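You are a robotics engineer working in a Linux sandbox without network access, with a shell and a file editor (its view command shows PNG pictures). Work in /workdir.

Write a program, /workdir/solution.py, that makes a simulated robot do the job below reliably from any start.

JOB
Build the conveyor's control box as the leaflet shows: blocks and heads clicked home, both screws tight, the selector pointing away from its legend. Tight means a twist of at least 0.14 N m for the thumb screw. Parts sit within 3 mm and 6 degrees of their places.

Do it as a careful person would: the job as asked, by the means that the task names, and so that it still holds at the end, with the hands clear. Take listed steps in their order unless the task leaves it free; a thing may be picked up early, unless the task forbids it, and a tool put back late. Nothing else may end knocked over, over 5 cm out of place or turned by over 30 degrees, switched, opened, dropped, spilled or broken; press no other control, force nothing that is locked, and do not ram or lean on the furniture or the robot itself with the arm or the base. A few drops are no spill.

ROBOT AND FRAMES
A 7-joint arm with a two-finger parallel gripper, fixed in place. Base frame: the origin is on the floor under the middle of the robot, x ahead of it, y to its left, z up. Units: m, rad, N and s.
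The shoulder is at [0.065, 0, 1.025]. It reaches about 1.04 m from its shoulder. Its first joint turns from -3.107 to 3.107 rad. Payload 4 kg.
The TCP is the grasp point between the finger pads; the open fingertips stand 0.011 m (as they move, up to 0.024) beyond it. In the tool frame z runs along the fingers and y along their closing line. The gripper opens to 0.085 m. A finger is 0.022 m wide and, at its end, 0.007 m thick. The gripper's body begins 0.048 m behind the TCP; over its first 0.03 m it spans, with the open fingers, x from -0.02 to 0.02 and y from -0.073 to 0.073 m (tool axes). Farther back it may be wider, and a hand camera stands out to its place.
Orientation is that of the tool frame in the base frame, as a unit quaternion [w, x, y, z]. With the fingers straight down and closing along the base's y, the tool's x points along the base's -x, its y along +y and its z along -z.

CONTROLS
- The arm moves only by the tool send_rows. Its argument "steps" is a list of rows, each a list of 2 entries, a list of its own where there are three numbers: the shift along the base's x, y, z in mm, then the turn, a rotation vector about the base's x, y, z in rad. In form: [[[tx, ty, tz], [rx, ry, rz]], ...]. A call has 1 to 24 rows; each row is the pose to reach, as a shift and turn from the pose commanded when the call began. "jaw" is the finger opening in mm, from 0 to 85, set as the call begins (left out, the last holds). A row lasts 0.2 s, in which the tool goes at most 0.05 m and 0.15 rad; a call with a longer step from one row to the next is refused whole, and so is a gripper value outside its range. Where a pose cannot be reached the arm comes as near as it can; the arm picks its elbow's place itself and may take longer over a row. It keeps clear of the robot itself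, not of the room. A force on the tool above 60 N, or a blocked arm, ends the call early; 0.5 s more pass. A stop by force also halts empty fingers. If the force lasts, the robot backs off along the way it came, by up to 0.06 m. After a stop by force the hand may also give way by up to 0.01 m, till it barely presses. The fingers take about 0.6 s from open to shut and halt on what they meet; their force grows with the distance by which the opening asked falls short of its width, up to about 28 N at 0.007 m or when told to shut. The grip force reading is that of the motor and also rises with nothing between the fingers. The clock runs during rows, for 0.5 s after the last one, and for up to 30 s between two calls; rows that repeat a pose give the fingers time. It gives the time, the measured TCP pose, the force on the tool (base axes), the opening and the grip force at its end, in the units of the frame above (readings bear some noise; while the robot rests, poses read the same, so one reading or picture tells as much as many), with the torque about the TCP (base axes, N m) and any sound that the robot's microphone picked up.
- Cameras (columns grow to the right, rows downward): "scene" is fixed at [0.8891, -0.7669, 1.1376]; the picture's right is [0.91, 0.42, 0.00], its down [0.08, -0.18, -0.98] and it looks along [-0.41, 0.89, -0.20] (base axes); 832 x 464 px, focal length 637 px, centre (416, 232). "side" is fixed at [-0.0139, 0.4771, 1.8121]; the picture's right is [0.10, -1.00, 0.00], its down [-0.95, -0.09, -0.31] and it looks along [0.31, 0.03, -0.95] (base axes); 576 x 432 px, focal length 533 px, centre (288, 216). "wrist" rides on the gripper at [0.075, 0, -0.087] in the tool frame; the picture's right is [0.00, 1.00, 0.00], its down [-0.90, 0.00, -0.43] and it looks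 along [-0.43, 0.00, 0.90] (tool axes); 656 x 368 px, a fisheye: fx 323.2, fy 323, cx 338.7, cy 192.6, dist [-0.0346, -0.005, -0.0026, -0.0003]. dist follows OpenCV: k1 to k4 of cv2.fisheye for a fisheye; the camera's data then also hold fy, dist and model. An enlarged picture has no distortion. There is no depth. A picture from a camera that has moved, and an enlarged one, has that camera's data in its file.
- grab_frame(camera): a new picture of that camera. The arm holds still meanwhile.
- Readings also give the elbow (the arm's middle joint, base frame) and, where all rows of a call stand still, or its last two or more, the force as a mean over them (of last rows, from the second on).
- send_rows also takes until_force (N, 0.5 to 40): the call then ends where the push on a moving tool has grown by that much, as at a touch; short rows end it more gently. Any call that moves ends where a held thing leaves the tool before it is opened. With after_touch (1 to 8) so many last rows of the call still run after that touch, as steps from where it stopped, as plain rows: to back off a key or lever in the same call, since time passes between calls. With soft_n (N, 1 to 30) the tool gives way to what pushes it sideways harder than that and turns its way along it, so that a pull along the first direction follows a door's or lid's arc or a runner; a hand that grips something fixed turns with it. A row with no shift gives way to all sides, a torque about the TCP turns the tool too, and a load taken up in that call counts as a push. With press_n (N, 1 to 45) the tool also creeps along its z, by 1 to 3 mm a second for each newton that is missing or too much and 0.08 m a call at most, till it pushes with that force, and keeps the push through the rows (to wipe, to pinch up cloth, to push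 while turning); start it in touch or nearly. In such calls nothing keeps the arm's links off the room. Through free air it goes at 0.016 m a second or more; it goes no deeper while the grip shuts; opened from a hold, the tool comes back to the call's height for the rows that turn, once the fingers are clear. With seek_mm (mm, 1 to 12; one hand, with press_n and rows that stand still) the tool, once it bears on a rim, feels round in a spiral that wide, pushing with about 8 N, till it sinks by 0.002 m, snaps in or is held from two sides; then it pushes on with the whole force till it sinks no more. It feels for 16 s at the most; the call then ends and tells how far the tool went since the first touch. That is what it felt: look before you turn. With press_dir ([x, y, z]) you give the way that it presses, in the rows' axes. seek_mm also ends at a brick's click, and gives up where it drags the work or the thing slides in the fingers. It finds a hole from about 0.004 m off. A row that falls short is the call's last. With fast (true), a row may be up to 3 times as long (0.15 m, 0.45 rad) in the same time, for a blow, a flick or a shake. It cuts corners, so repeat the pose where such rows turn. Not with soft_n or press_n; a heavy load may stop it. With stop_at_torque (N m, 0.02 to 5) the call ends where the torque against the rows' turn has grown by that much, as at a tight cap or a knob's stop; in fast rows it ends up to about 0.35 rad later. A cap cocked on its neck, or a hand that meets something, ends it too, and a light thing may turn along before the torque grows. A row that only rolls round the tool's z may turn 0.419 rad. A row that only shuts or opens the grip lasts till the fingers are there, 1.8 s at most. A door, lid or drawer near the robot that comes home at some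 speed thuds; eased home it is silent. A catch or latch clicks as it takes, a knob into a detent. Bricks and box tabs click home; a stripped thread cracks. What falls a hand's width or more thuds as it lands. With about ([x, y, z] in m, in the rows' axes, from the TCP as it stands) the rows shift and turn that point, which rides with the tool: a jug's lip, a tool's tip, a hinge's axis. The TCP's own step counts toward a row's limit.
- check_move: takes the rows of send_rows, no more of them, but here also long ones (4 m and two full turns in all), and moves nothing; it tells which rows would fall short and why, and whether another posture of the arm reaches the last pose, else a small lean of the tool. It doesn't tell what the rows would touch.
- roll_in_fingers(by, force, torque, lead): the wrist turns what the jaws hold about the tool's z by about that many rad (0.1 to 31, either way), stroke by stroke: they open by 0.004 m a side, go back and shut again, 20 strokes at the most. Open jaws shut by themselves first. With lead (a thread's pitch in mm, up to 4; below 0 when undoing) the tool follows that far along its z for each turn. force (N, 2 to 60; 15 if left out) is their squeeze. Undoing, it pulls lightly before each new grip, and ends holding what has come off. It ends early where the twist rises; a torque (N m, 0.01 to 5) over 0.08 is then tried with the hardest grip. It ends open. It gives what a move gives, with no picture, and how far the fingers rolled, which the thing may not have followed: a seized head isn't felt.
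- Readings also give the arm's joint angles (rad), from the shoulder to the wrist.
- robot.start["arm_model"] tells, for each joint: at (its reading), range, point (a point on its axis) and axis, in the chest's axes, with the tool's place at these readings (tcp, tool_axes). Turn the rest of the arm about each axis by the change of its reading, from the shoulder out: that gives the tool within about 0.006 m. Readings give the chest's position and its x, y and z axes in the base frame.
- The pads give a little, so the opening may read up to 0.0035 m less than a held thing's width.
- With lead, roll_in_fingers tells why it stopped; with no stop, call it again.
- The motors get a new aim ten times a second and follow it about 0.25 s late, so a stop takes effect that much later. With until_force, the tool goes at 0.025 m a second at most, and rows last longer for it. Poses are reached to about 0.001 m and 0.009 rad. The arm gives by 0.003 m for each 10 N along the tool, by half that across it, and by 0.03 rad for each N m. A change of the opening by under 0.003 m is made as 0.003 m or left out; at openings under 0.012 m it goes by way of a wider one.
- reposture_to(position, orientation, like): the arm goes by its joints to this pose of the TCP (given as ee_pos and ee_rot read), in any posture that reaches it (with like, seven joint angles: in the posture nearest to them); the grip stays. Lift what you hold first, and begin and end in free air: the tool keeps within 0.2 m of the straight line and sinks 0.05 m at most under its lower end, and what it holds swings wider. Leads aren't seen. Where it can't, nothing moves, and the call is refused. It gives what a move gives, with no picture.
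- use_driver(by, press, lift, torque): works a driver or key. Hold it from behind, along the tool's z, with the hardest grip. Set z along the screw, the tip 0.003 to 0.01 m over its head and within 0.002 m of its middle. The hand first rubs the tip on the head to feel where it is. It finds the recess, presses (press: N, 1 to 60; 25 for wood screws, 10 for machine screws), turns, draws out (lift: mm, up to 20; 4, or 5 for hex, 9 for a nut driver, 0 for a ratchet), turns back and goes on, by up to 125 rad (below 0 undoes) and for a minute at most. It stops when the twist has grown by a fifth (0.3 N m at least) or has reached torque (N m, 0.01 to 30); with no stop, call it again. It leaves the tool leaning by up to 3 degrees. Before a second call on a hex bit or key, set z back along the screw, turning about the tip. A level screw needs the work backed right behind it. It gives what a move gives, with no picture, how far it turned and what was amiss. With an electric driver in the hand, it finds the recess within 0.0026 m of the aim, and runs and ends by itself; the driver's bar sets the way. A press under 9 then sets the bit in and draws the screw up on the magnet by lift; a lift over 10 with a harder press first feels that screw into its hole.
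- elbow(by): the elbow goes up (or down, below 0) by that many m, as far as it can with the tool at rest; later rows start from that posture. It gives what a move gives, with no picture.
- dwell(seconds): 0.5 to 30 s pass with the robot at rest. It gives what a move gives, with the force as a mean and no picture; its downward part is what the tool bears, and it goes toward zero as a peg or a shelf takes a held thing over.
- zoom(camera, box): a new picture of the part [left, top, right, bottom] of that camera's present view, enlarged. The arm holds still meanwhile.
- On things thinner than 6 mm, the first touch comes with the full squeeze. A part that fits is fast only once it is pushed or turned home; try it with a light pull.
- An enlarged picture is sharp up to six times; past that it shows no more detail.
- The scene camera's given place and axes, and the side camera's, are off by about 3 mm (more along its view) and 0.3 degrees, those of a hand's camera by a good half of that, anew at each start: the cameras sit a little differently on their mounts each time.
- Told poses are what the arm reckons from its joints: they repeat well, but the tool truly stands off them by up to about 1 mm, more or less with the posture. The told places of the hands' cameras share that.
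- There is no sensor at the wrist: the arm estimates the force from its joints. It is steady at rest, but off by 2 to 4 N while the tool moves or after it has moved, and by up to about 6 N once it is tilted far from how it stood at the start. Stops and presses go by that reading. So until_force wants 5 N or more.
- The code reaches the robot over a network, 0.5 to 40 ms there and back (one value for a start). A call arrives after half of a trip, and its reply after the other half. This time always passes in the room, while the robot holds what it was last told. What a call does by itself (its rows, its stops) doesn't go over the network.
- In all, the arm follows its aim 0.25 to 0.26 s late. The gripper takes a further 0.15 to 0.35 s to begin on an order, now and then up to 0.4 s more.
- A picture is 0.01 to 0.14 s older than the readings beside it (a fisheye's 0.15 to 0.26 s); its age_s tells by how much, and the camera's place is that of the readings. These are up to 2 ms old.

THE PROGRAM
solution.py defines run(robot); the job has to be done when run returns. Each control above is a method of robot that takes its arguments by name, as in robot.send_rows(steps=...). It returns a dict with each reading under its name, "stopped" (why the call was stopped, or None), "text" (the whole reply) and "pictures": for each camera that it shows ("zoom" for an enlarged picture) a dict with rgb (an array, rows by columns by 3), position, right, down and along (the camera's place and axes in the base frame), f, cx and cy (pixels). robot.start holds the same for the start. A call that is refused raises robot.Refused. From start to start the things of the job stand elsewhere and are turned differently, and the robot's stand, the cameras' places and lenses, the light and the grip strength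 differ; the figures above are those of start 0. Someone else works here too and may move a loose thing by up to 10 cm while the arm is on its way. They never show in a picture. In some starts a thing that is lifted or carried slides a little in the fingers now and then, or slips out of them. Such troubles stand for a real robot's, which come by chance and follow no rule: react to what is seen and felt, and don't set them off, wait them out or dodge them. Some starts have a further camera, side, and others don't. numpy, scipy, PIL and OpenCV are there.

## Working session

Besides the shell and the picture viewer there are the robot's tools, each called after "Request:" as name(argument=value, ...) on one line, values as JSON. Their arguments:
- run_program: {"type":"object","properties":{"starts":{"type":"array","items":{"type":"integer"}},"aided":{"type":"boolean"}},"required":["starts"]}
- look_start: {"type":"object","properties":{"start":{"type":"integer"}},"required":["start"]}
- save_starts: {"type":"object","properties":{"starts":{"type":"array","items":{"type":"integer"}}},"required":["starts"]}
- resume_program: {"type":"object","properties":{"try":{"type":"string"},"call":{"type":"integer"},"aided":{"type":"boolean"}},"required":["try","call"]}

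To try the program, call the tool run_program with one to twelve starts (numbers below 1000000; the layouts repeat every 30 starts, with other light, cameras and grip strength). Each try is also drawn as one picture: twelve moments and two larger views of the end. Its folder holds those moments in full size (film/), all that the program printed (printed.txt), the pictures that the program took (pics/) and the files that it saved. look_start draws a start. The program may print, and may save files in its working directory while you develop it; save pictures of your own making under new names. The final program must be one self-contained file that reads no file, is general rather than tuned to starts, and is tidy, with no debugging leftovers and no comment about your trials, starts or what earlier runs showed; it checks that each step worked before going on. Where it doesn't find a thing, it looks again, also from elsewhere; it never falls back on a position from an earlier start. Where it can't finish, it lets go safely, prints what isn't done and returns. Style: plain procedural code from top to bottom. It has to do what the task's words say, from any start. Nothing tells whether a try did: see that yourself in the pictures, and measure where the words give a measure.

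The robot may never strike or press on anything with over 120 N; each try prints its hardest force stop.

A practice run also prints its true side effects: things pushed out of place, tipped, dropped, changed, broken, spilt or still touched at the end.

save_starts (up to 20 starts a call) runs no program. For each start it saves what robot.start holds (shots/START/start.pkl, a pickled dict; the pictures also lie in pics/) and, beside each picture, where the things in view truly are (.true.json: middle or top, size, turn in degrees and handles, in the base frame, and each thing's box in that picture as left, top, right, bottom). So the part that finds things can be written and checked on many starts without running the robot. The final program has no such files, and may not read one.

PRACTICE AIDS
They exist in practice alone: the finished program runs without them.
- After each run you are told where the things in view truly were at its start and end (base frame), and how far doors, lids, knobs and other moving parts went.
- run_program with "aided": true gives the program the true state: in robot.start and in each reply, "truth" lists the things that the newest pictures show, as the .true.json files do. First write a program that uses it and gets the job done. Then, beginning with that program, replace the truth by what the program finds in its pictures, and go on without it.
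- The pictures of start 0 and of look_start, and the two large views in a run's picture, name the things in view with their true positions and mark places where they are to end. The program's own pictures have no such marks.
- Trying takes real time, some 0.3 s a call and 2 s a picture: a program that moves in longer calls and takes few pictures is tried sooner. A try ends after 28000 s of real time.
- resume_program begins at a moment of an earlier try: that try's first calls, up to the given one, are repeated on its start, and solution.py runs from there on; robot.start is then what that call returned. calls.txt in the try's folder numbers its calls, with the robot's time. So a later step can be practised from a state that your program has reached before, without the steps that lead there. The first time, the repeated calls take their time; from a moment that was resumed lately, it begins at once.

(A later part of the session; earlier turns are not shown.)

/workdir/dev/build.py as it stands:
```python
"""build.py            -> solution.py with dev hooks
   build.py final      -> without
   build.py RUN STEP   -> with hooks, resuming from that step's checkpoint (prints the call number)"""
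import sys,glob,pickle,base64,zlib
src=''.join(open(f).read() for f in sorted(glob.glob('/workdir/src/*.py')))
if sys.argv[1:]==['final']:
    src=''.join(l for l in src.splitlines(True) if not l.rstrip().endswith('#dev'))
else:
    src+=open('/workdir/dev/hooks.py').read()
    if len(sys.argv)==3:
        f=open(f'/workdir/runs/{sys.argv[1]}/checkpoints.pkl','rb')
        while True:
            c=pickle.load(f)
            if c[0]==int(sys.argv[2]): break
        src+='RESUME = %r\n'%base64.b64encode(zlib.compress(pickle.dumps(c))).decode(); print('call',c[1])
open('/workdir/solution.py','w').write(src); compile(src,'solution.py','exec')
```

Request:
run_program(starts=[104,109,110,111,49,50,53,58,64,65])

```text
start 104: the program ran to its end; ended at 233 s after 108 calls; force stops 0; side effects: none; picture: runs/029_start104/film.png
truly, at the start (base frame, m): control box base middle [0.595, 0.118, 0.771], turned -94.0 degrees; control box cover middle [0.784, -0.319, 0.769], turned -99.0 degrees; green legend plate middle [0.813, 0.443, 0.742], turned 3.0 degrees; white legend plate middle [0.764, 0.431, 0.745], turned 86.0 degrees; yellow legend plate middle [0.726, 0.149, 0.742], turned -19.0 degrees; green contact block middle [0.478, 0.325, 0.756], turned -157.0 degrees; lamp block middle [0.604, 0.401, 0.756], turned 77.0 degrees; green contact block middle [0.489, 0.159, 0.756], turned -29.0 degrees; green contact block middle [0.462, 0.393, 0.756], turned -172.0 degrees; red contact block middle [0.567, 0.478, 0.756], turned -7.0 degrees; red contact block middle [0.449, 0.262, 0.756], turned -164.0 degrees; terminal block middle [0.457, 0.098, 0.754], turned -69.0 degrees; thumb screw middle [0.742, -0.104, 0.754], turned -76.0 degrees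; thumb screw middle [0.787, 0.01, 0.754], turned -141.0 degrees; green button head middle [0.432, -0.121, 0.754], turned 93.0 degrees; selector head middle [0.686, -0.089, 0.761], turned -162.0 degrees
truly, at the end (base frame, m): control box base middle [0.595, 0.118, 0.771], turned -94.0 degrees; control box cover middle [0.784, -0.319, 0.769], turned -99.0 degrees; green legend plate middle [0.813, 0.443, 0.742], turned 3.0 degrees; white legend plate middle [0.564, 0.323, 0.742], turned 86.0 degrees; yellow legend plate middle [0.726, 0.149, 0.742], turned -19.0 degrees; green contact block middle [0.478, 0.325, 0.756], turned -157.0 degrees; lamp block middle [0.604, 0.401, 0.756], turned 77.0 degrees; green contact block middle [0.489, 0.159, 0.756], turned -29.0 degrees; green contact block middle [0.462, 0.393, 0.756], turned -172.0 degrees; red contact block middle [0.567, 0.478, 0.756], turned -7.0 degrees; red contact block middle [0.449, 0.262, 0.756], turned -164.0 degrees; terminal block middle [0.457, 0.098, 0.754], turned -69.0 degrees; thumb screw middle [0.742, -0.104, 0.754], turned -76.0 degrees; thumb screw middle [0.787, 0.009, 0.754], turned -142.0 degrees; green button head middle [0.432, -0.121, 0.754], turned 93.0 degrees; selector head middle [0.686, -0.089, 0.761], turned -162.0 degrees

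start 109: the program ran to its end; ended at 226 s after 96 calls; force stops 0; side effects: none; picture: runs/029_start109/film.png
truly, at the start (base frame, m): control box base middle [0.443, 0.354, 0.771], turned -45.0 degrees; control box cover middle [0.591, 0.369, 0.769], turned -44.0 degrees; green legend plate middle [0.095, 0.459, 0.742], turned 54.0 degrees; white legend plate middle [0.219, 0.663, 0.753], turned 152.0 degrees; yellow legend plate middle [0.465, 0.551, 0.742], turned -175.0 degrees; green contact block middle [0.02, 0.58, 0.756], turned 70.0 degrees; lamp block middle [0.247, 0.336, 0.756], turned -62.0 degrees; green contact block middle [0.333, 0.305, 0.756], turned -122.0 degrees; green contact block middle [0.299, 0.509, 0.756], turned -158.0 degrees; red contact block middle [0.28, 0.773, 0.756], turned -106.0 degrees; red contact block middle [0.136, 0.679, 0.756], turned 114.0 degrees; terminal block middle [0.425, 0.677, 0.754], turned 86.0 degrees; thumb screw middle [0.591, 0.267, 0.754], turned -44.0 degrees; thumb screw middle [0.468, 0.147, 0.754], turned 7.0 degrees; green button head middle [0.342, 0.213, 0.754], turned -124.0 degrees; selector head middle [0.687, -0.007, 0.761], turned 153.0 degrees
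truly, at the end (base frame, m): control box base middle [0.443, 0.354, 0.771], turned -45.0 degrees; control box cover middle [0.591, 0.369, 0.769], turned -44.0 degrees; green legend plate middle [0.095, 0.459, 0.742], turned 54.0 degrees; white legend plate middle [0.144, 0.569, 0.742], turned 153.0 degrees; yellow legend plate middle [0.465, 0.551, 0.742], turned -175.0 degrees; green contact block middle [0.02, 0.58, 0.756], turned 70.0 degrees; lamp block middle [0.247, 0.336, 0.756], turned -62.0 degrees; green contact block middle [0.333, 0.305, 0.756], turned -122.0 degrees; green contact block middle [0.299, 0.509, 0.756], turned -158.0 degrees; red contact block middle [0.28, 0.773, 0.756], turned -106.0 degrees; red contact block middle [0.136, 0.679, 0.756], turned 114.0 degrees; terminal block middle [0.425, 0.677, 0.754], turned 86.0 degrees; thumb screw middle [0.591, 0.267, 0.754], turned -44.0 degrees; thumb screw middle [0.468, 0.147, 0.754], turned 7.0 degrees; green button head middle [0.342, 0.213, 0.754], turned -124.0 degrees; selector head middle [0.687, -0.007, 0.761], turned 153.0 degrees

start 110: the program ran to its end; ended at 245 s after 110 calls; force stops 0; side effects: none; picture: runs/029_start110/film.png
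truly, at the start (base frame, m): control box base middle [0.309, 0.329, 0.771], turned 132.0 degrees; control box cover middle [0.737, 0.213, 0.769], turned 96.0 degrees; green legend plate middle [0.027, 0.597, 0.742], turned 146.0 degrees; white legend plate middle [0.249, 0.695, 0.742], turned -150.0 degrees; yellow legend plate middle [0.172, 0.724, 0.751], turned -50.0 degrees; green contact block middle [0.308, 0.643, 0.756], turned -176.0 degrees; lamp block middle [0.185, 0.471, 0.756], turned 64.0 degrees; green contact block middle [0.328, 0.439, 0.756], turned 38.0 degrees; green contact block middle [0.43, 0.403, 0.756], turned 88.0 degrees; red contact block middle [0.071, 0.421, 0.756], turned -155.0 degrees; red contact block middle [0.095, 0.465, 0.756], turned -122.0 degrees; terminal block middle [0.136, 0.582, 0.754], turned 163.0 degrees; thumb screw middle [0.404, 0.108, 0.754], turned -81.0 degrees; thumb screw middle [0.505, 0.296, 0.754], turned -71.0 degrees; green button head middle [0.541, 0.245, 0.754], turned -110.0 degrees; selector head middle [0.482, 0.058, 0.761], turned 76.0 degrees
truly, at the end (base frame, m): control box base middle [0.309, 0.329, 0.771], turned 132.0 degrees; control box cover middle [0.737, 0.213, 0.769], turned 96.0 degrees; green legend plate middle [0.027, 0.597, 0.742], turned 146.0 degrees; white legend plate middle [0.249, 0.695, 0.742], turned -150.0 degrees; yellow legend plate middle [0.367, 0.521, 0.742], turned -50.0 degrees; green contact block middle [0.308, 0.643, 0.756], turned -176.0 degrees; lamp block middle [0.185, 0.471, 0.756], turned 64.0 degrees; green contact block middle [0.328, 0.439, 0.756], turned 38.0 degrees; green contact block middle [0.43, 0.403, 0.756], turned 88.0 degrees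; red contact block middle [0.071, 0.421, 0.756], turned -155.0 degrees; red contact block middle [0.095, 0.465, 0.756], turned -122.0 degrees; terminal block middle [0.136, 0.582, 0.754], turned 163.0 degrees; thumb screw middle [0.404, 0.108, 0.754], turned -81.0 degrees; thumb screw middle [0.505, 0.296, 0.754], turned -71.0 degrees; green button head middle [0.541, 0.245, 0.754], turned -110.0 degrees; selector head middle [0.482, 0.058, 0.761], turned 76.0 degrees

start 111: the program ran to its end; ended at 295 s after 108 calls; force stops 0; side effects: none; picture: runs/029_start111/film.png
truly, at the start (base frame, m): control box base middle [0.525, 0.104, 0.771], turned -88.0 degrees; control box cover middle [0.619, -0.273, 0.769], turned -76.0 degrees; green legend plate middle [0.494, 0.286, 0.742], turned -176.0 degrees; white legend plate middle [0.68, 0.364, 0.745], turned 141.0 degrees; yellow legend plate middle [0.28, 0.431, 0.742], turned -51.0 degrees; green contact block middle [0.319, 0.248, 0.756], turned -156.0 degrees; lamp block middle [0.389, 0.186, 0.756], turned 67.0 degrees; green contact block middle [0.308, 0.182, 0.756], turned 29.0 degrees; green contact block middle [0.355, 0.135, 0.756], turned -93.0 degrees; red contact block middle [0.488, 0.362, 0.756], turned -128.0 degrees; red contact block middle [0.537, 0.505, 0.756], turned -175.0 degrees; terminal block middle [0.359, 0.538, 0.754], turned 148.0 degrees; thumb screw middle [0.563, -0.118, 0.754], turned 28.0 degrees; thumb screw middle [0.446, 0.091, 0.754], turned -45.0 degrees; green button head middle [0.432, 0.028, 0.754], turned -99.0 degrees; selector head middle [0.288, -0.226, 0.761], turned -23.0 degrees
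truly, at the end (base frame, m): control box base middle [0.525, 0.104, 0.771], turned -88.0 degrees; control box cover middle [0.619, -0.273, 0.769], turned -76.0 degrees; green legend plate middle [0.494, 0.286, 0.742], turned -176.0 degrees; white legend plate middle [0.412, 0.45, 0.742], turned 141.0 degrees; yellow legend plate middle [0.28, 0.431, 0.742], turned -51.0 degrees; green contact block middle [0.319, 0.248, 0.756], turned -156.0 degrees; lamp block middle [0.389, 0.186, 0.756], turned 67.0 degrees; green contact block middle [0.308, 0.182, 0.756], turned 29.0 degrees; green contact block middle [0.355, 0.135, 0.756], turned -93.0 degrees; red contact block middle [0.488, 0.362, 0.756], turned -128.0 degrees; red contact block middle [0.537, 0.505, 0.756], turned -175.0 degrees; terminal block middle [0.359, 0.538, 0.754], turned 148.0 degrees; thumb screw middle [0.563, -0.118, 0.754], turned 28.0 degrees; thumb screw middle [0.447, 0.09, 0.754], turned -44.0 degrees; green button head middle [0.432, 0.028, 0.754], turned -99.0 degrees; selector head middle [0.288, -0.226, 0.761], turned -23.0 degrees

start 49: the program ran to its end; ended at 217 s after 94 calls; force stops 0; side effects: none; picture: runs/029_start49/film.png
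truly, at the start (base frame, m): control box base middle [0.443, 0.354, 0.771], turned -45.0 degrees; control box cover middle [0.591, 0.369, 0.769], turned -44.0 degrees; green legend plate middle [0.095, 0.459, 0.742], turned 54.0 degrees; white legend plate middle [0.219, 0.663, 0.753], turned 152.0 degrees; yellow legend plate middle [0.465, 0.551, 0.742], turned -175.0 degrees; green contact block middle [0.02, 0.58, 0.756], turned 70.0 degrees; lamp block middle [0.247, 0.336, 0.756], turned -62.0 degrees; green contact block middle [0.333, 0.305, 0.756], turned -122.0 degrees; green contact block middle [0.299, 0.509, 0.756], turned -158.0 degrees; red contact block middle [0.28, 0.773, 0.756], turned -106.0 degrees; red contact block middle [0.136, 0.679, 0.756], turned 114.0 degrees; terminal block middle [0.425, 0.677, 0.754], turned 86.0 degrees; thumb screw middle [0.591, 0.267, 0.754], turned -44.0 degrees; thumb screw middle [0.468, 0.147, 0.754], turned 7.0 degrees; green button head middle [0.342, 0.213, 0.754], turned -124.0 degrees; selector head middle [0.687, -0.007, 0.761], turned 153.0 degrees
truly, at the end (base frame, m): control box base middle [0.443, 0.354, 0.771], turned -45.0 degrees; control box cover middle [0.591, 0.369, 0.769], turned -44.0 degrees; green legend plate middle [0.095, 0.459, 0.742], turned 54.0 degrees; white legend plate middle [0.152, 0.573, 0.742], turned 152.0 degrees; yellow legend plate middle [0.465, 0.551, 0.742], turned -175.0 degrees; green contact block middle [0.02, 0.58, 0.756], turned 70.0 degrees; lamp block middle [0.247, 0.336, 0.756], turned -62.0 degrees; green contact block middle [0.333, 0.305, 0.756], turned -122.0 degrees; green contact block middle [0.299, 0.509, 0.756], turned -158.0 degrees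; red contact block middle [0.28, 0.773, 0.756], turned -106.0 degrees; red contact block middle [0.136, 0.679, 0.756], turned 114.0 degrees; terminal block middle [0.425, 0.677, 0.754], turned 86.0 degrees; thumb screw middle [0.654, 0.248, 0.75], turned -112.0 degrees; thumb screw middle [0.468, 0.147, 0.754], turned 7.0 degrees; green button head middle [0.342, 0.213, 0.754], turned -124.0 degrees; selector head middle [0.687, -0.007, 0.761], turned 153.0 degrees
the screw has been moved

start 50: the program ran to its end; ended at 228 s after 108 calls; force stops 0; side effects: none; picture: runs/029_start50/film.png
truly, at the start (base frame, m): control box base middle [0.309, 0.329, 0.771], turned 132.0 degrees; control box cover middle [0.737, 0.213, 0.769], turned 96.0 degrees; green legend plate middle [0.027, 0.597, 0.742], turned 146.0 degrees; white legend plate middle [0.249, 0.695, 0.742], turned -150.0 degrees; yellow legend plate middle [0.172, 0.724, 0.751], turned -50.0 degrees; green contact block middle [0.308, 0.643, 0.756], turned -176.0 degrees; lamp block middle [0.185, 0.471, 0.756], turned 64.0 degrees; green contact block middle [0.328, 0.439, 0.756], turned 38.0 degrees; green contact block middle [0.43, 0.403, 0.756], turned 88.0 degrees; red contact block middle [0.071, 0.421, 0.756], turned -155.0 degrees; red contact block middle [0.095, 0.465, 0.756], turned -122.0 degrees; terminal block middle [0.136, 0.582, 0.754], turned 163.0 degrees; thumb screw middle [0.404, 0.108, 0.754], turned -81.0 degrees; thumb screw middle [0.505, 0.296, 0.754], turned -71.0 degrees; green button head middle [0.541, 0.245, 0.754], turned -110.0 degrees; selector head middle [0.482, 0.058, 0.761], turned 76.0 degrees
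truly, at the end (base frame, m): control box base middle [0.309, 0.329, 0.771], turned 132.0 degrees; control box cover middle [0.737, 0.213, 0.769], turned 96.0 degrees; green legend plate middle [0.027, 0.597, 0.742], turned 146.0 degrees; white legend plate middle [0.249, 0.695, 0.742], turned -150.0 degrees; yellow legend plate middle [0.415, 0.508, 0.742], turned -50.0 degrees; green contact block middle [0.308, 0.643, 0.756], turned -176.0 degrees; lamp block middle [0.185, 0.471, 0.756], turned 64.0 degrees; green contact block middle [0.328, 0.439, 0.756], turned 38.0 degrees; green contact block middle [0.43, 0.403, 0.756], turned 88.0 degrees; red contact block middle [0.071, 0.421, 0.756], turned -155.0 degrees; red contact block middle [0.095, 0.465, 0.756], turned -122.0 degrees; terminal block middle [0.136, 0.582, 0.754], turned 163.0 degrees; thumb screw middle [0.404, 0.108, 0.754], turned -81.0 degrees; thumb screw middle [0.505, 0.296, 0.754], turned -71.0 degrees; green button head middle [0.541, 0.245, 0.754], turned -110.0 degrees; selector head middle [0.482, 0.058, 0.761], turned 76.0 degrees

start 53: the program ran to its end; ended at 231 s after 103 calls; force stops 0; side effects: none; picture: runs/029_start53/film.png
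truly, at the start (base frame, m): control box base middle [0.53, 0.045, 0.771], turned -83.0 degrees; control box cover middle [0.664, -0.281, 0.769], turned -86.0 degrees; green legend plate middle [0.464, 0.289, 0.742], turned -172.0 degrees; white legend plate middle [0.434, 0.491, 0.742], turned -45.0 degrees; yellow legend plate middle [0.667, 0.273, 0.755], turned -50.0 degrees; green contact block middle [0.414, 0.149, 0.756], turned -33.0 degrees; lamp block middle [0.373, 0.016, 0.756], turned 151.0 degrees; green contact block middle [0.635, 0.091, 0.756], turned -8.0 degrees; green contact block middle [0.523, 0.247, 0.756], turned 111.0 degrees; red contact block middle [0.728, 0.35, 0.756], turned -15.0 degrees; red contact block middle [0.533, 0.302, 0.756], turned -128.0 degrees; terminal block middle [0.356, 0.174, 0.754], turned 161.0 degrees; thumb screw middle [0.341, -0.318, 0.754], turned -28.0 degrees; thumb screw middle [0.438, -0.052, 0.754], turned 89.0 degrees; green button head middle [0.396, -0.259, 0.754], turned 42.0 degrees; selector head middle [0.36, -0.369, 0.761], turned 174.0 degrees
truly, at the end (base frame, m): control box base middle [0.53, 0.045, 0.771], turned -83.0 degrees; control box cover middle [0.664, -0.281, 0.769], turned -86.0 degrees; green legend plate middle [0.464, 0.289, 0.742], turned -172.0 degrees; white legend plate middle [0.434, 0.491, 0.742], turned -45.0 degrees; yellow legend plate middle [0.503, 0.391, 0.742], turned -17.0 degrees; green contact block middle [0.414, 0.149, 0.756], turned -33.0 degrees; lamp block middle [0.373, 0.016, 0.756], turned 151.0 degrees; green contact block middle [0.635, 0.091, 0.756], turned -8.0 degrees; green contact block middle [0.523, 0.247, 0.756], turned 111.0 degrees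; red contact block middle [0.728, 0.35, 0.756], turned -15.0 degrees; red contact block middle [0.533, 0.302, 0.756], turned -128.0 degrees; terminal block middle [0.356, 0.174, 0.754], turned 161.0 degrees; thumb screw middle [0.341, -0.318, 0.754], turned -28.0 degrees; thumb screw middle [0.438, -0.051, 0.754], turned 89.0 degrees; green button head middle [0.396, -0.259, 0.754], turned 42.0 degrees; selector head middle [0.36, -0.369, 0.761], turned 174.0 degrees

start 58: the program ran to its end; ended at 226 s after 105 calls; force stops 0; side effects: none; picture: runs/029_start58/film.png
truly, at the start (base frame, m): control box base middle [0.398, 0.414, 0.771], turned -134.0 degrees; control box cover middle [0.735, 0.201, 0.769], turned -11.0 degrees; green legend plate middle [0.402, 0.552, 0.742], turned -52.0 degrees; white legend plate middle [0.284, 0.465, 0.742], turned -127.0 degrees; yellow legend plate middle [0.027, 0.619, 0.751], turned 43.0 degrees; green contact block middle [0.216, 0.328, 0.756], turned -81.0 degrees; lamp block middle [0.008, 0.505, 0.756], turned -80.0 degrees; green contact block middle [0.174, 0.357, 0.756], turned 131.0 degrees; green contact block middle [0.129, 0.42, 0.756], turned -109.0 degrees; red contact block middle [0.084, 0.388, 0.756], turned 177.0 degrees; red contact block middle [0.045, 0.454, 0.756], turned 108.0 degrees; terminal block middle [0.231, 0.422, 0.754], turned -116.0 degrees; thumb screw middle [0.548, 0.242, 0.754], turned 7.0 degrees; thumb screw middle [0.452, 0.335, 0.754], turned -167.0 degrees; green button head middle [0.543, -0.018, 0.754], turned -157.0 degrees; selector head middle [0.552, 0.399, 0.761], turned 49.0 degrees
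truly, at the end (base frame, m): control box base middle [0.398, 0.414, 0.771], turned -134.0 degrees; control box cover middle [0.735, 0.201, 0.769], turned -11.0 degrees; green legend plate middle [0.402, 0.552, 0.742], turned -52.0 degrees; white legend plate middle [0.284, 0.465, 0.742], turned -127.0 degrees; yellow legend plate middle [-0.061, 0.597, 0.742], turned 42.0 degrees; green contact block middle [0.216, 0.328, 0.756], turned -81.0 degrees; lamp block middle [0.008, 0.505, 0.756], turned -80.0 degrees; green contact block middle [0.174, 0.357, 0.756], turned 131.0 degrees; green contact block middle [0.129, 0.42, 0.756], turned -109.0 degrees; red contact block middle [0.084, 0.388, 0.756], turned 177.0 degrees; red contact block middle [0.045, 0.454, 0.756], turned 108.0 degrees; terminal block middle [0.231, 0.422, 0.754], turned -116.0 degrees; thumb screw middle [0.547, 0.243, 0.754], turned 8.0 degrees; thumb screw middle [0.451, 0.335, 0.754], turned -167.0 degrees; green button head middle [0.543, -0.018, 0.754], turned -157.0 degrees; selector head middle [0.552, 0.399, 0.761], turned 49.0 degrees

start 64: the program ran to its end; ended at 232 s after 104 calls; force stops 0; side effects: none; picture: runs/029_start64/film.png
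truly, at the start (base frame, m): control box base middle [0.554, 0.135, 0.771], turned 178.0 degrees; control box cover middle [0.699, -0.093, 0.769], turned -101.0 degrees; green legend plate middle [0.502, 0.496, 0.742], turned -132.0 degrees; white legend plate middle [0.849, 0.341, 0.742], turned -38.0 degrees; yellow legend plate middle [0.804, 0.394, 0.745], turned 111.0 degrees; green contact block middle [0.493, 0.297, 0.756], turned -40.0 degrees; lamp block middle [0.519, 0.002, 0.756], turned -132.0 degrees; green contact block middle [0.623, 0.329, 0.756], turned -158.0 degrees; green contact block middle [0.536, 0.389, 0.756], turned 68.0 degrees; red contact block middle [0.535, 0.23, 0.756], turned -40.0 degrees; red contact block middle [0.439, 0.222, 0.756], turned 79.0 degrees; terminal block middle [0.605, 0.4, 0.754], turned -24.0 degrees; thumb screw middle [0.501, -0.102, 0.754], turned -31.0 degrees; thumb screw middle [0.6, 0.046, 0.754], turned 54.0 degrees; green button head middle [0.467, -0.276, 0.754], turned -25.0 degrees; selector head middle [0.667, -0.384, 0.761], turned 31.0 degrees
truly, at the end (base frame, m): control box base middle [0.554, 0.135, 0.771], turned 178.0 degrees; control box cover middle [0.699, -0.093, 0.769], turned -101.0 degrees; green legend plate middle [0.502, 0.496, 0.742], turned -132.0 degrees; white legend plate middle [0.849, 0.341, 0.742], turned -38.0 degrees; yellow legend plate middle [0.431, 0.399, 0.742], turned 81.0 degrees; green contact block middle [0.493, 0.297, 0.756], turned -40.0 degrees; lamp block middle [0.519, 0.002, 0.756], turned -132.0 degrees; green contact block middle [0.623, 0.329, 0.756], turned -158.0 degrees; green contact block middle [0.536, 0.389, 0.756], turned 68.0 degrees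; red contact block middle [0.535, 0.23, 0.756], turned -40.0 degrees; red contact block middle [0.439, 0.222, 0.756], turned 79.0 degrees; terminal block middle [0.605, 0.4, 0.754], turned -24.0 degrees; thumb screw middle [0.501, -0.102, 0.754], turned -31.0 degrees; thumb screw middle [0.6, 0.046, 0.754], turned 54.0 degrees; green button head middle [0.467, -0.276, 0.754], turned -25.0 degrees; selector head middle [0.667, -0.384, 0.761], turned 31.0 degrees

start 65: the program ran to its end; ended at 220 s after 104 calls; force stops 0; side effects: none; picture: runs/029_start65/film.png
truly, at the start (base frame, m): control box base middle [0.387, 0.494, 0.771], turned 141.0 degrees; control box cover middle [0.649, 0.324, 0.769], turned 136.0 degrees; green legend plate middle [0.171, 0.648, 0.751], turned -102.0 degrees; white legend plate middle [0.065, 0.526, 0.742], turned -122.0 degrees; yellow legend plate middle [0.198, 0.451, 0.742], turned -20.0 degrees; green contact block middle [0.269, 0.377, 0.756], turned 94.0 degrees; lamp block middle [0.259, 0.821, 0.756], turned -19.0 degrees; green contact block middle [0.024, 0.592, 0.756], turned 41.0 degrees; green contact block middle [0.339, 0.682, 0.756], turned 54.0 degrees; red contact block middle [0.323, 0.418, 0.756], turned -79.0 degrees; red contact block middle [0.082, 0.637, 0.756], turned -141.0 degrees; terminal block middle [-0.035, 0.624, 0.754], turned -159.0 degrees; thumb screw middle [0.742, 0.137, 0.754], turned -145.0 degrees; thumb screw middle [0.545, 0.46, 0.754], turned -39.0 degrees; green button head middle [0.393, 0.261, 0.754], turned -85.0 degrees; selector head middle [0.696, 0.084, 0.761], turned 127.0 degrees
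truly, at the end (base frame, m): control box base middle [0.387, 0.494, 0.771], turned 141.0 degrees; control box cover middle [0.649, 0.324, 0.769], turned 136.0 degrees; green legend plate middle [0.164, 0.557, 0.742], turned -103.0 degrees; white legend plate middle [0.065, 0.526, 0.742], turned -122.0 degrees; yellow legend plate middle [0.198, 0.451, 0.742], turned -20.0 degrees; green contact block middle [0.269, 0.377, 0.756], turned 94.0 degrees; lamp block middle [0.259, 0.821, 0.756], turned -19.0 degrees; green contact block middle [0.024, 0.592, 0.756], turned 41.0 degrees; green contact block middle [0.339, 0.682, 0.756], turned 54.0 degrees; red contact block middle [0.323, 0.418, 0.756], turned -79.0 degrees; red contact block middle [0.082, 0.637, 0.756], turned -141.0 degrees; terminal block middle [-0.035, 0.624, 0.754], turned -159.0 degrees; thumb screw middle [0.742, 0.137, 0.754], turned -146.0 degrees; thumb screw middle [0.545, 0.46, 0.754], turned -39.0 degrees; green button head middle [0.393, 0.261, 0.754], turned -85.0 degrees; selector head middle [0.696, 0.084, 0.761], turned 127.0 degrees
```

```bash
cd /workdir; python3 dev/build.py final; for d in runs/029_*; do echo "== $d"; sed -n '/#####/,$p' $d/log.txt | grep -v "elbow\|before grip\|seated\|searched" | awk '/#####/{s=($0~/screw/)} !s || /just before|MISHAP/' | cut -c1-125; done
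```

```text
== runs/029_start104
45 ##### white plate
49 identify white plate [759.  430.1 743.3] yaw 86.1 tilt 6.9 0.81
49 rack [729.2 317.7 743.3] yaw -105.5 tilt 0.0 [728.1 317.5 740.3] yaw -105.6 tilt 0.0 0.59
49 plan 4.16 width 4/18 [558.7 322.7 741.9] yaw 86.1 tilt 0.0
56 table touch [-3.81 -0.67] [1.1, 0.4, 0.6] False 3
57 gripped 3.6 27.8 [1.1, 0.4, 0.4] [-0.27  0.17 -2.89]
61 in hand [0.2 0.4 0.2] [ 0.1  0.9 -0.1] 0.79 0.79
66 touch [ 0.3  -0.66 -0.99] [-0.5, -0.6, 2.0]
74 identify white plate [559.  322.2 740.3] yaw 85.6 tilt 0.0 0.84
74 RESULT [559.  322.2 740.3] yaw 85.6 tilt 0.0
85 just before shutting 0.73
104 just before shutting 0.82
== runs/029_start109
44 ##### white plate
48 identify white plate [218.  659.2 748.9] yaw 152.3 tilt 27.4 0.89
48 rack [297.4 635.  740.8] yaw 134.9 tilt 0.0 [296.9 634.8 740.3] yaw -45.2 tilt 0.0 0.65
48 plan 0.5 width 6/20 [142.9 564.2 741.7] yaw 152.2 tilt 0.0
55 table touch [-9.02 -0.26] [-1.3, -3.2, 2.3] False 3
56 gripped 5.6 10.3 [-1.8, -2.9, 0.7] [ 0.4  -0.08 -2.53]
59 in hand [-0.8  1.  -0. ] [-0.1 -1.7  0.1] 0.82 0.82
61 touch [-0.13 -0.6  -0.44] [-1.9, -1.3, 0.8]
68 identify white plate [142.5 564.9 740.3] yaw 152.7 tilt 0.0 0.88
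68 RESULT [142.5 564.9 740.3] yaw 152.7 tilt 0.0
78 just before shutting 0.77
92 just before shutting 0.83
== runs/029_start110
47 ##### yellow plate
51 identify yellow plate [176.2 725.4 749.9] yaw -50.5 tilt 22.0 0.62
51 rack [225.9 633.5 737.3] yaw -45.0 tilt 0.0 [224.4 634.1 740.3] yaw -45.0 tilt 0.0 0.66
51 plan 0.82 width 15/29 [370.3 523.2 744.1] yaw -50.3 tilt 0.0
61 table touch [-3.82  5.78] [-2.9, 1.1, 0.3] False 3
62 gripped 14.7 25.8 [-2.8, 1.3, 0.6] [-0.07 -0.37 -3.51]
65 in hand [ 0.5 -0.9  0.2] [ 0.1  0.2 -0.3] 0.87 0.87
70 touch [ 0.33 -0.07 -0.11] [-0.5, -0.1, 1.6]
77 identify yellow plate [370.9 523.3 740.8] yaw -50.1 tilt 0.0 0.76
77 RESULT [370.9 523.3 740.8] yaw -50.1 tilt 0.0
77 ##### white plate
81 identify white plate [251.3 689.6 740.7] yaw -149.6 tilt 0.0 0.86
81 rack [224.4 634.1 740.3] yaw -45.0 tilt 0.0 [224.9 633.4 739.9] yaw -44.8 tilt 0.0 0.81
91 just before shutting 0.8
106 just before shutting 0.85
== runs/029_start111
47 ##### white plate
51 identify white plate [677.4 359.3 744.5] yaw 140.9 tilt 6.1 0.92
51 rack [646.2 283.2 742.1] yaw -78.9 tilt 0.0 [646.1 282.5 740.8] yaw -78.9 tilt 0.0 0.77
51 plan 0.64 width 6/20 [410.7 445.1 741.4] yaw 141.1 tilt 0.0
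59 table touch [-4.02  0.03] [0.0, 0.7, 3.9] False 3
60 gripped 5.6 29.2 [1.2, 0.6, 3.1] [-0.01 -0.43 -2.04]
63 in hand [ 0.2  1.1 -2.3] [ 0.1  0.6 -0.4] 0.78 0.67
66 touch [-0.11  0.37 -0.01] [-0.9, -0.3, 1.5]
73 identify white plate [409.6 446.  740. ] yaw 140.8 tilt 0.0 0.85
73 RESULT [409.6 446.  740. ] yaw 140.8 tilt 0.0
82 just before shutting 0.78
104 just before shutting 0.88
== runs/029_start49
45 ##### white plate
50 identify white plate [216.6 658.  749.7] yaw 152.4 tilt 27.9 0.89
50 rack [293.2 634.  738.8] yaw 135.0 tilt 0.0 [295.5 634.4 740.4] yaw -44.8 tilt 0.0 0.57
50 plan -0.28 width 6/20 [148.1 566.7 743.5] yaw 152.5 tilt 0.0
58 table touch [-9.68 -0.29] [-1.2, -2.4, 2.8] False 3
59 gripped 5.6 41.0 [-2.3, -1.5, 2.3] [-0.7   0.17 -1.98]
62 in hand [-1.   0.4  0. ] [-0.1 -0.6 -0.1] 0.71 0.71
64 touch [-0.02  0.09 -0.65] [-1.1, 0.2, 0.1]
72 identify white plate [148.8 566.9 740.2] yaw 152.5 tilt 0.0 0.86
72 RESULT [148.8 566.9 740.2] yaw 152.5 tilt 0.0
78 MISHAP the screw has been moved
90 just before shutting 0.85
== runs/029_start50
46 ##### white plate
50 identify white plate [252.1 691.1 740.8] yaw -149.7 tilt 0.0 0.89
50 rack [225.6 637.7 740.6] yaw -45.0 tilt 0.0 [226.3 634.9 741.1] yaw -45.0 tilt 0.0 0.81
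50 ##### yellow plate
54 identify yellow plate [176.8 726.9 749.4] yaw -50.0 tilt 25.4 0.87
54 rack [226.3 634.9 741.1] yaw -45.0 tilt 0.0 [225.5 635.3 740.4] yaw -45.0 tilt 0.0 0.73
54 plan 0.82 width 15/29 [420.1 512.6 744.1] yaw -50.0 tilt 0.0
64 table touch [-3.27  5.99] [1.6, -3.7, -0.5] False 3
65 gripped 14.4 34.3 [1.5, -3.6, -0.5] [ 0.28  0.55 -2.85]
68 in hand [0.2 0.8 0. ] [-0.1 -1.   0.1] 0.86 0.86
73 touch [ 0.16 -0.3   0.14] [1.0, -1.4, -0.8]
80 identify yellow plate [420.2 511.6 740.7] yaw -50.0 tilt 0.0 0.79
80 RESULT [420.2 511.6 740.7] yaw -50.0 tilt 0.0
90 just before shutting 0.76
104 just before shutting 0.79
== runs/029_start53
46 ##### yellow plate
50 identify yellow plate [670.4 276.7 751.9] yaw -50.1 tilt 25.5 0.86
50 rack [650.3 341.  742.6] yaw -94.2 tilt 0.0 [652.1 341.3 739.9] yaw -94.1 tilt 0.0 0.62
50 plan 1.09 width 6/20 [504.6 396.3 743.3] yaw -17.2 tilt 0.0
56 table touch [-1.26 10.49] [1.6, -0.6, 1.8] False 3
57 gripped 5.6 36.7 [2.2, -0.1, 1.8] [ 0.45 -0.27 -2.25]
60 in hand [-0.1  0.7 -0. ] [-0.  -0.3  0. ] 0.83 0.83
65 touch [ 0.87 -0.43 -0.73] [0.8, -1.2, 0.5]
72 identify yellow plate [505.8 396.1 740.8] yaw -17.3 tilt 0.0 0.73
72 RESULT [505.8 396.1 740.8] yaw -17.3 tilt 0.0
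82 just before shutting 0.77
99 just before shutting 0.85
== runs/029_start58
46 ##### yellow plate
50 identify yellow plate [ 23.1 622.8 748.4] yaw 43.1 tilt 17.3 0.87
50 rack [135.1 600.3 739.2] yaw 161.6 tilt 0.0 [134.3 602.8 740.4] yaw -18.5 tilt 0.0 0.67
50 plan 0.48 width 6/20 [-66.3 600.4 740.6] yaw 42.0 tilt 0.0
60 table touch [-9.16 -0.96] [1.7, 0.0, 1.8] False 3
61 gripped 5.6 28.5 [1.5, 0.9, 0.7] [ 0.19 -0.02 -1.85]
64 in hand [-0.1 -0.9  0.1] [-0.   0.7  0. ] 0.84 0.84
69 touch [ 0.26  0.32 -0.61] [1.7, 0.2, 3.5]
76 identify yellow plate [-65.8 600.8 740.7] yaw 42.0 tilt 0.0 0.83
76 RESULT [-65.8 600.8 740.7] yaw 42.0 tilt 0.0
88 just before shutting 0.75
101 just before shutting 0.83
== runs/029_start64
45 ##### yellow plate
50 identify yellow plate [797.8 392.8 743.5] yaw 111.3 tilt 6.2 0.74
50 rack [755.9 293.6 740.6] yaw -85.0 tilt 0.0 [756.2 293.4 740.2] yaw -85.0 tilt 0.0 0.83
50 plan 1.49 width 6/20 [425.8 400.2 743.5] yaw 81.3 tilt 0.0
56 table touch [-3.94 -0.54] [-0.5, -1.9, -0.4] False 3
57 gripped 5.6 11.0 [-0.4, -2.5, -0.1] [ 0.31 -0.15 -1.33]
60 in hand [-0.4 -0.7 -0.2] [-0.   0.5  0.1] 0.84 0.84
65 touch [-0.6  -0.11 -0.49] [-1.0, -0.5, 0.5]
73 identify yellow plate [425.1 400.5 740.5] yaw 80.9 tilt 0.0 0.77
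73 RESULT [425.1 400.5 740.5] yaw 80.9 tilt 0.0
82 just before shutting 0.84
100 just before shutting 0.84
== runs/029_start65
45 ##### green plate
49 identify green plate [176.3 647.7 749.3] yaw -102.2 tilt 21.7 0.86
49 rack [190.8 691.9 738.2] yaw -46.6 tilt 0.0 [190.4 691.7 739.2] yaw -46.5 tilt 0.0 0.64
49 plan -0.52 width 15/29 [170.3 556.  743. ] yaw -103.2 tilt 0.0
59 table touch [-10.25  -0.32] [-4.0, -2.7, 5.0] False 3
60 gripped 14.8 27.5 [-5.1, -1.9, 4.9] [-1.39  1.16 -1.25]
63 in hand [ 0.4 -0.1  0. ] [-0.1 -0.9  0.1] 0.73 0.73
68 touch [-0.05 -0.08 -0.06] [-1.0, -1.8, 3.8]
75 identify green plate [169.7 555.9 739.6] yaw -102.9 tilt 0.0 0.89
75 RESULT [169.7 555.9 739.6] yaw -102.9 tilt 0.0
86 just before shutting 0.82
100 just before shutting 0.87
```

```bash
cd /workdir; for f in 019_start25 022_start50 022_start58 028_start104 028_start111; do grep "==== step\|MISHAP" runs/$f/log.txt | grep -B1 "MISHAP the screw" | head -1 | cut -c1-60; grep -c MISHAP runs/$f/log.txt; done; for f in 022_start50:274 022_start58:274 019_start25:444; do n=${f#*:}; awk -v n=$n '$1>=n-1 && $1<=n+5' runs/${f%:*}/trace.txt | cut -c1-130; echo; done; ls runs/028_start104/film runs/028_start104 | head -30
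```

```text
437 ==== step 9 screw real 1687 s cpu 274 s clock 1000.3
2
267 ==== step 8 screw real 1380 s cpu 225 s clock 582.5
1
268 ==== step 8 screw real 1453 s cpu 228 s clock 617.4
1
332 ==== step 9 screw real 1010 s cpu 122 s clock 696.7
1
325 ==== step 9 screw real 975 s cpu 109 s clock 677.1
1
273 elbow 0 {'by': 0.3} [0.5066, 0.2963, 0.8274] [1.2, -4.6, -1.9] 0.0328 [0.833, 0.78, 0.431, 1.494, -0.37, 0.948, 0.225] [] None
274 zoom 0 {'camera': 'wrist', 'box': [281, 128, 401, 248]} None None None None [] None
275 send_rows 3 {} [0.5058, 0.2956, 0.8112] [-0.8, -2.6, -1.6] 0.0328 [0.826, 0.803, 0.419, 1.508, -0.38, 0.913, 0.234] [] None
276 send_rows 2 {} [0.5059, 0.2957, 0.8115] [-0.9, -2.6, -1.5] 0.0328 [0.826, 0.803, 0.419, 1.508, -0.38, 0.913, 0.234] [] None
277 send_rows 5 {'until_force': 10} [0.5061, 0.2965, 0.7823] [1.2, -2.2, 0.8] 0.0328 [0.817, 0.85, 0.4, 1.524, -0.398, 0.85, 0.237
278 send_rows 2 {'jaw': 0.0} [0.5061, 0.2965, 0.7823] [1.1, -2.3, 0.5] 0.0 [0.817, 0.848, 0.4, 1.524, -0.398, 0.85, 0.237] [] None
279 send_rows 2 {} [0.5061, 0.2965, 0.7823] [1.1, -2.2, 0.4] 0.0 [0.817, 0.848, 0.4, 1.524, -0.398, 0.85, 0.237] [] None

273 send_rows 9 {'jaw': 32.199999999999996} [0.4505, 0.3353, 0.8272] [2.1, 2.1, 0.0] 0.0328 [0.668, 0.721, -0.066, 1.562, 0.061, 0
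274 zoom 0 {'camera': 'wrist', 'box': [277, 136, 397, 256]} None None None None [] None
275 send_rows 3 {} [0.4504, 0.3348, 0.8125] [2.7, 0.1, 0.6] 0.0328 [0.668, 0.744, -0.065, 1.576, 0.065, 0.826, 0.08] [] None
276 send_rows 6 {'until_force': 10} [0.4512, 0.3342, 0.7821] [1.3, 1.0, -0.3] 0.0328 [0.66, 0.792, -0.07, 1.597, 0.066, 0.752, 0.0
277 send_rows 2 {} [0.4501, 0.3353, 0.7823] [1.4, 0.9, 0.4] 0.0328 [0.665, 0.792, -0.066, 1.597, 0.065, 0.752, 0.082] [] None
278 send_rows 2 {} [0.4505, 0.3346, 0.7827] [1.6, 0.2, 0.0] 0.0328 [0.67, 0.794, -0.061, 1.59, 0.068, 0.763, 0.077] [] None
279 send_rows 2 {'jaw': 0.0} [0.4506, 0.3346, 0.7826] [1.6, 0.1, 0.0] 0.0 [0.67, 0.794, -0.061, 1.59, 0.068, 0.763, 0.077] [] None

443 send_rows 17 {'jaw': 32.199999999999996} [0.4457, 0.2022, 0.8276] [-0.5, 0.4, 0.5] 0.0325 [0.195, 0.63, -0.421, 1.841, 0.363, 
444 zoom 0 {'camera': 'wrist', 'box': [276, 128, 396, 248]} None None None None [] None
445 send_rows 3 {} [0.446, 0.2035, 0.8125] [0.4, -0.6, -0.5] 0.0325 [0.208, 0.658, -0.407, 1.85, 0.379, 0.709, -0.38] [] None
446 send_rows 6 {'until_force': 10} [0.4458, 0.2023, 0.7824] [0.8, -1.3, -0.7] 0.0325 [0.232, 0.714, -0.367, 1.873, 0.407, 0.632, 
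447 send_rows 2 {'jaw': 0.0} [0.4464, 0.2025, 0.7826] [1.4, -1.4, -0.6] 0.0 [0.23, 0.714, -0.367, 1.869, 0.407, 0.634, -0.41] [] N
448 send_rows 2 {} [0.4464, 0.2025, 0.7826] [1.4, -1.4, -0.5] 0.0 [0.23, 0.714, -0.367, 1.869, 0.407, 0.634, -0.41] [] None
449 send_rows 2 {'jaw': 8.0} [0.4464, 0.2025, 0.7826] [1.4, -1.4, -0.5] 0.008 [0.23, 0.714, -0.367, 1.869, 0.407, 0.634, -0.41] []

runs/028_start104:
calls.txt
checkpoints.pkl
film
film.png
kept.pkl
log.txt
pics
printed.txt
solution.py
trace.txt

runs/028_start104/film:
00_0s.png
01_37s.png
02_104s.png
03_173s.png
04_245s.png
05_346s.png
06_481s.png
07_694s.png
08_960s.png
09_1126s.png
10_1319s.png
11_1509s.png
```

```bash
cd /workdir; sed -n '338,343p' runs/028_start104/calls.txt | cut -c1-150; cat > solution.py <<'E'
import numpy as np, cv2
STILL = [[0, 0, 0], [0, 0, 0]]
def run(robot):
    ims = []
    def look():
        ims.append(cv2.resize(robot.zoom(camera='wrist', box=[190, 60, 490, 360])['pictures']['zoom']['rgb'], (400, 400)))
    look()
    r = robot.send_rows(steps=[STILL] * 2, jaw=0)
    print(r['finger_gap'], r['stopped'])
    look()
    cv2.imwrite('both.png', np.hstack(ims)[:, :, ::-1])
E
```

```text
338 711.9 s zoom
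339 713.8 s send_rows
340 715.7 s send_rows
341 717.2 s send_rows
342 718.2 s send_rows
343 719.5 s send_rows
```

Request:
resume_program(try="028_start104", call=340)

```text
start 104: the program ran to its end; ended at 717 s after 3 calls; force stops 0; side effects: none; picture: runs/030_start104/film.png
truly, at the start (base frame, m): control box base middle [0.595, 0.118, 0.771], turned -94.0 degrees; control box cover middle [0.784, -0.319, 0.769], turned -99.0 degrees; green legend plate middle [0.813, 0.443, 0.742], turned 3.0 degrees; white legend plate middle [0.764, 0.431, 0.745], turned 86.0 degrees; yellow legend plate middle [0.726, 0.149, 0.742], turned -19.0 degrees; green contact block middle [0.478, 0.325, 0.756], turned -157.0 degrees; lamp block middle [0.604, 0.401, 0.756], turned 77.0 degrees; green contact block middle [0.489, 0.159, 0.756], turned -29.0 degrees; green contact block middle [0.462, 0.393, 0.756], turned -172.0 degrees; red contact block middle [0.567, 0.478, 0.756], turned -7.0 degrees; red contact block middle [0.449, 0.262, 0.756], turned -164.0 degrees; terminal block middle [0.457, 0.098, 0.754], turned -69.0 degrees; thumb screw middle [0.742, -0.104, 0.754], turned -76.0 degrees; thumb screw middle [0.787, 0.01, 0.754], turned -141.0 degrees; green button head middle [0.432, -0.121, 0.754], turned 93.0 degrees; selector head middle [0.686, -0.089, 0.761], turned -162.0 degrees
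truly, at the end (base frame, m): control box base middle [0.596, 0.118, 0.771], turned -94.0 degrees; control box cover middle [0.595, 0.108, 0.781], turned -94.0 degrees; green legend plate middle [0.813, 0.443, 0.742], turned 3.0 degrees; white legend plate middle [0.764, 0.431, 0.745], turned 86.0 degrees; yellow legend plate middle [0.726, 0.149, 0.742], turned -19.0 degrees; green contact block middle [0.595, 0.108, 0.769], turned -94.0 degrees; lamp block middle [0.598, 0.155, 0.769], turned 86.0 degrees; green contact block middle [0.6, 0.177, 0.769], turned 86.0 degrees; green contact block middle [0.597, 0.129, 0.769], turned -94.0 degrees; red contact block middle [0.592, 0.06, 0.769], turned 86.0 degrees; red contact block middle [0.593, 0.082, 0.769], turned -94.0 degrees; terminal block middle [0.59, 0.039, 0.766], turned 86.0 degrees; thumb screw middle [0.805, -0.097, 0.754], turned -94.0 degrees; thumb screw middle [0.603, 0.215, 0.807], turned -127.0 degrees; green button head middle [0.432, -0.121, 0.754], turned 93.0 degrees; selector head middle [0.686, -0.089, 0.761], turned -162.0 degrees
0.0 None
```

```bash
cd /workdir; python3 dev/build.py final; ls -d runs/03*; cp runs/030*/both.png /tmp/a.png
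```

```text
runs/030_start104
```

View /tmp/a.png

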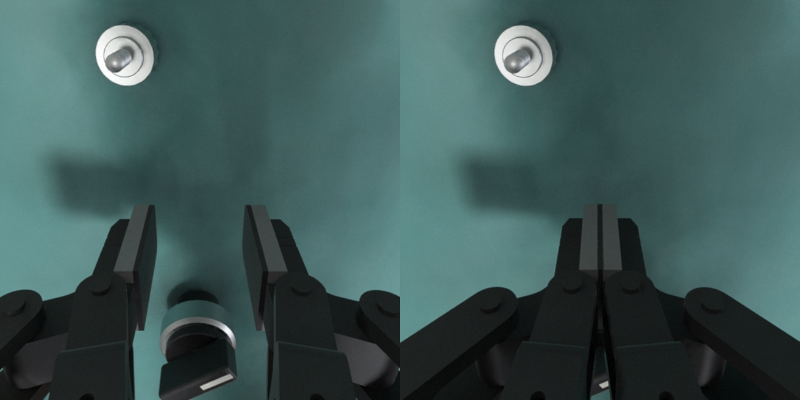

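```bash
cd /workdir; export OPENBLAS_NUM_THREADS=1; python3 dev/build.py final; awk 'length>100' solution.py; python3 /tmp/lint.py; wc -l solution.py; grep -n -E "#dev|note\(|keep\(|open\(|pickle|start [0-9]|trial|TODO|debug" solution.py; cp -r src /tmp/src_031; ls runs | tail -5
```

```text
unused ['run']
unused imports []
2201 solution.py
029_start53
029_start58
029_start64
029_start65
030_start104
```

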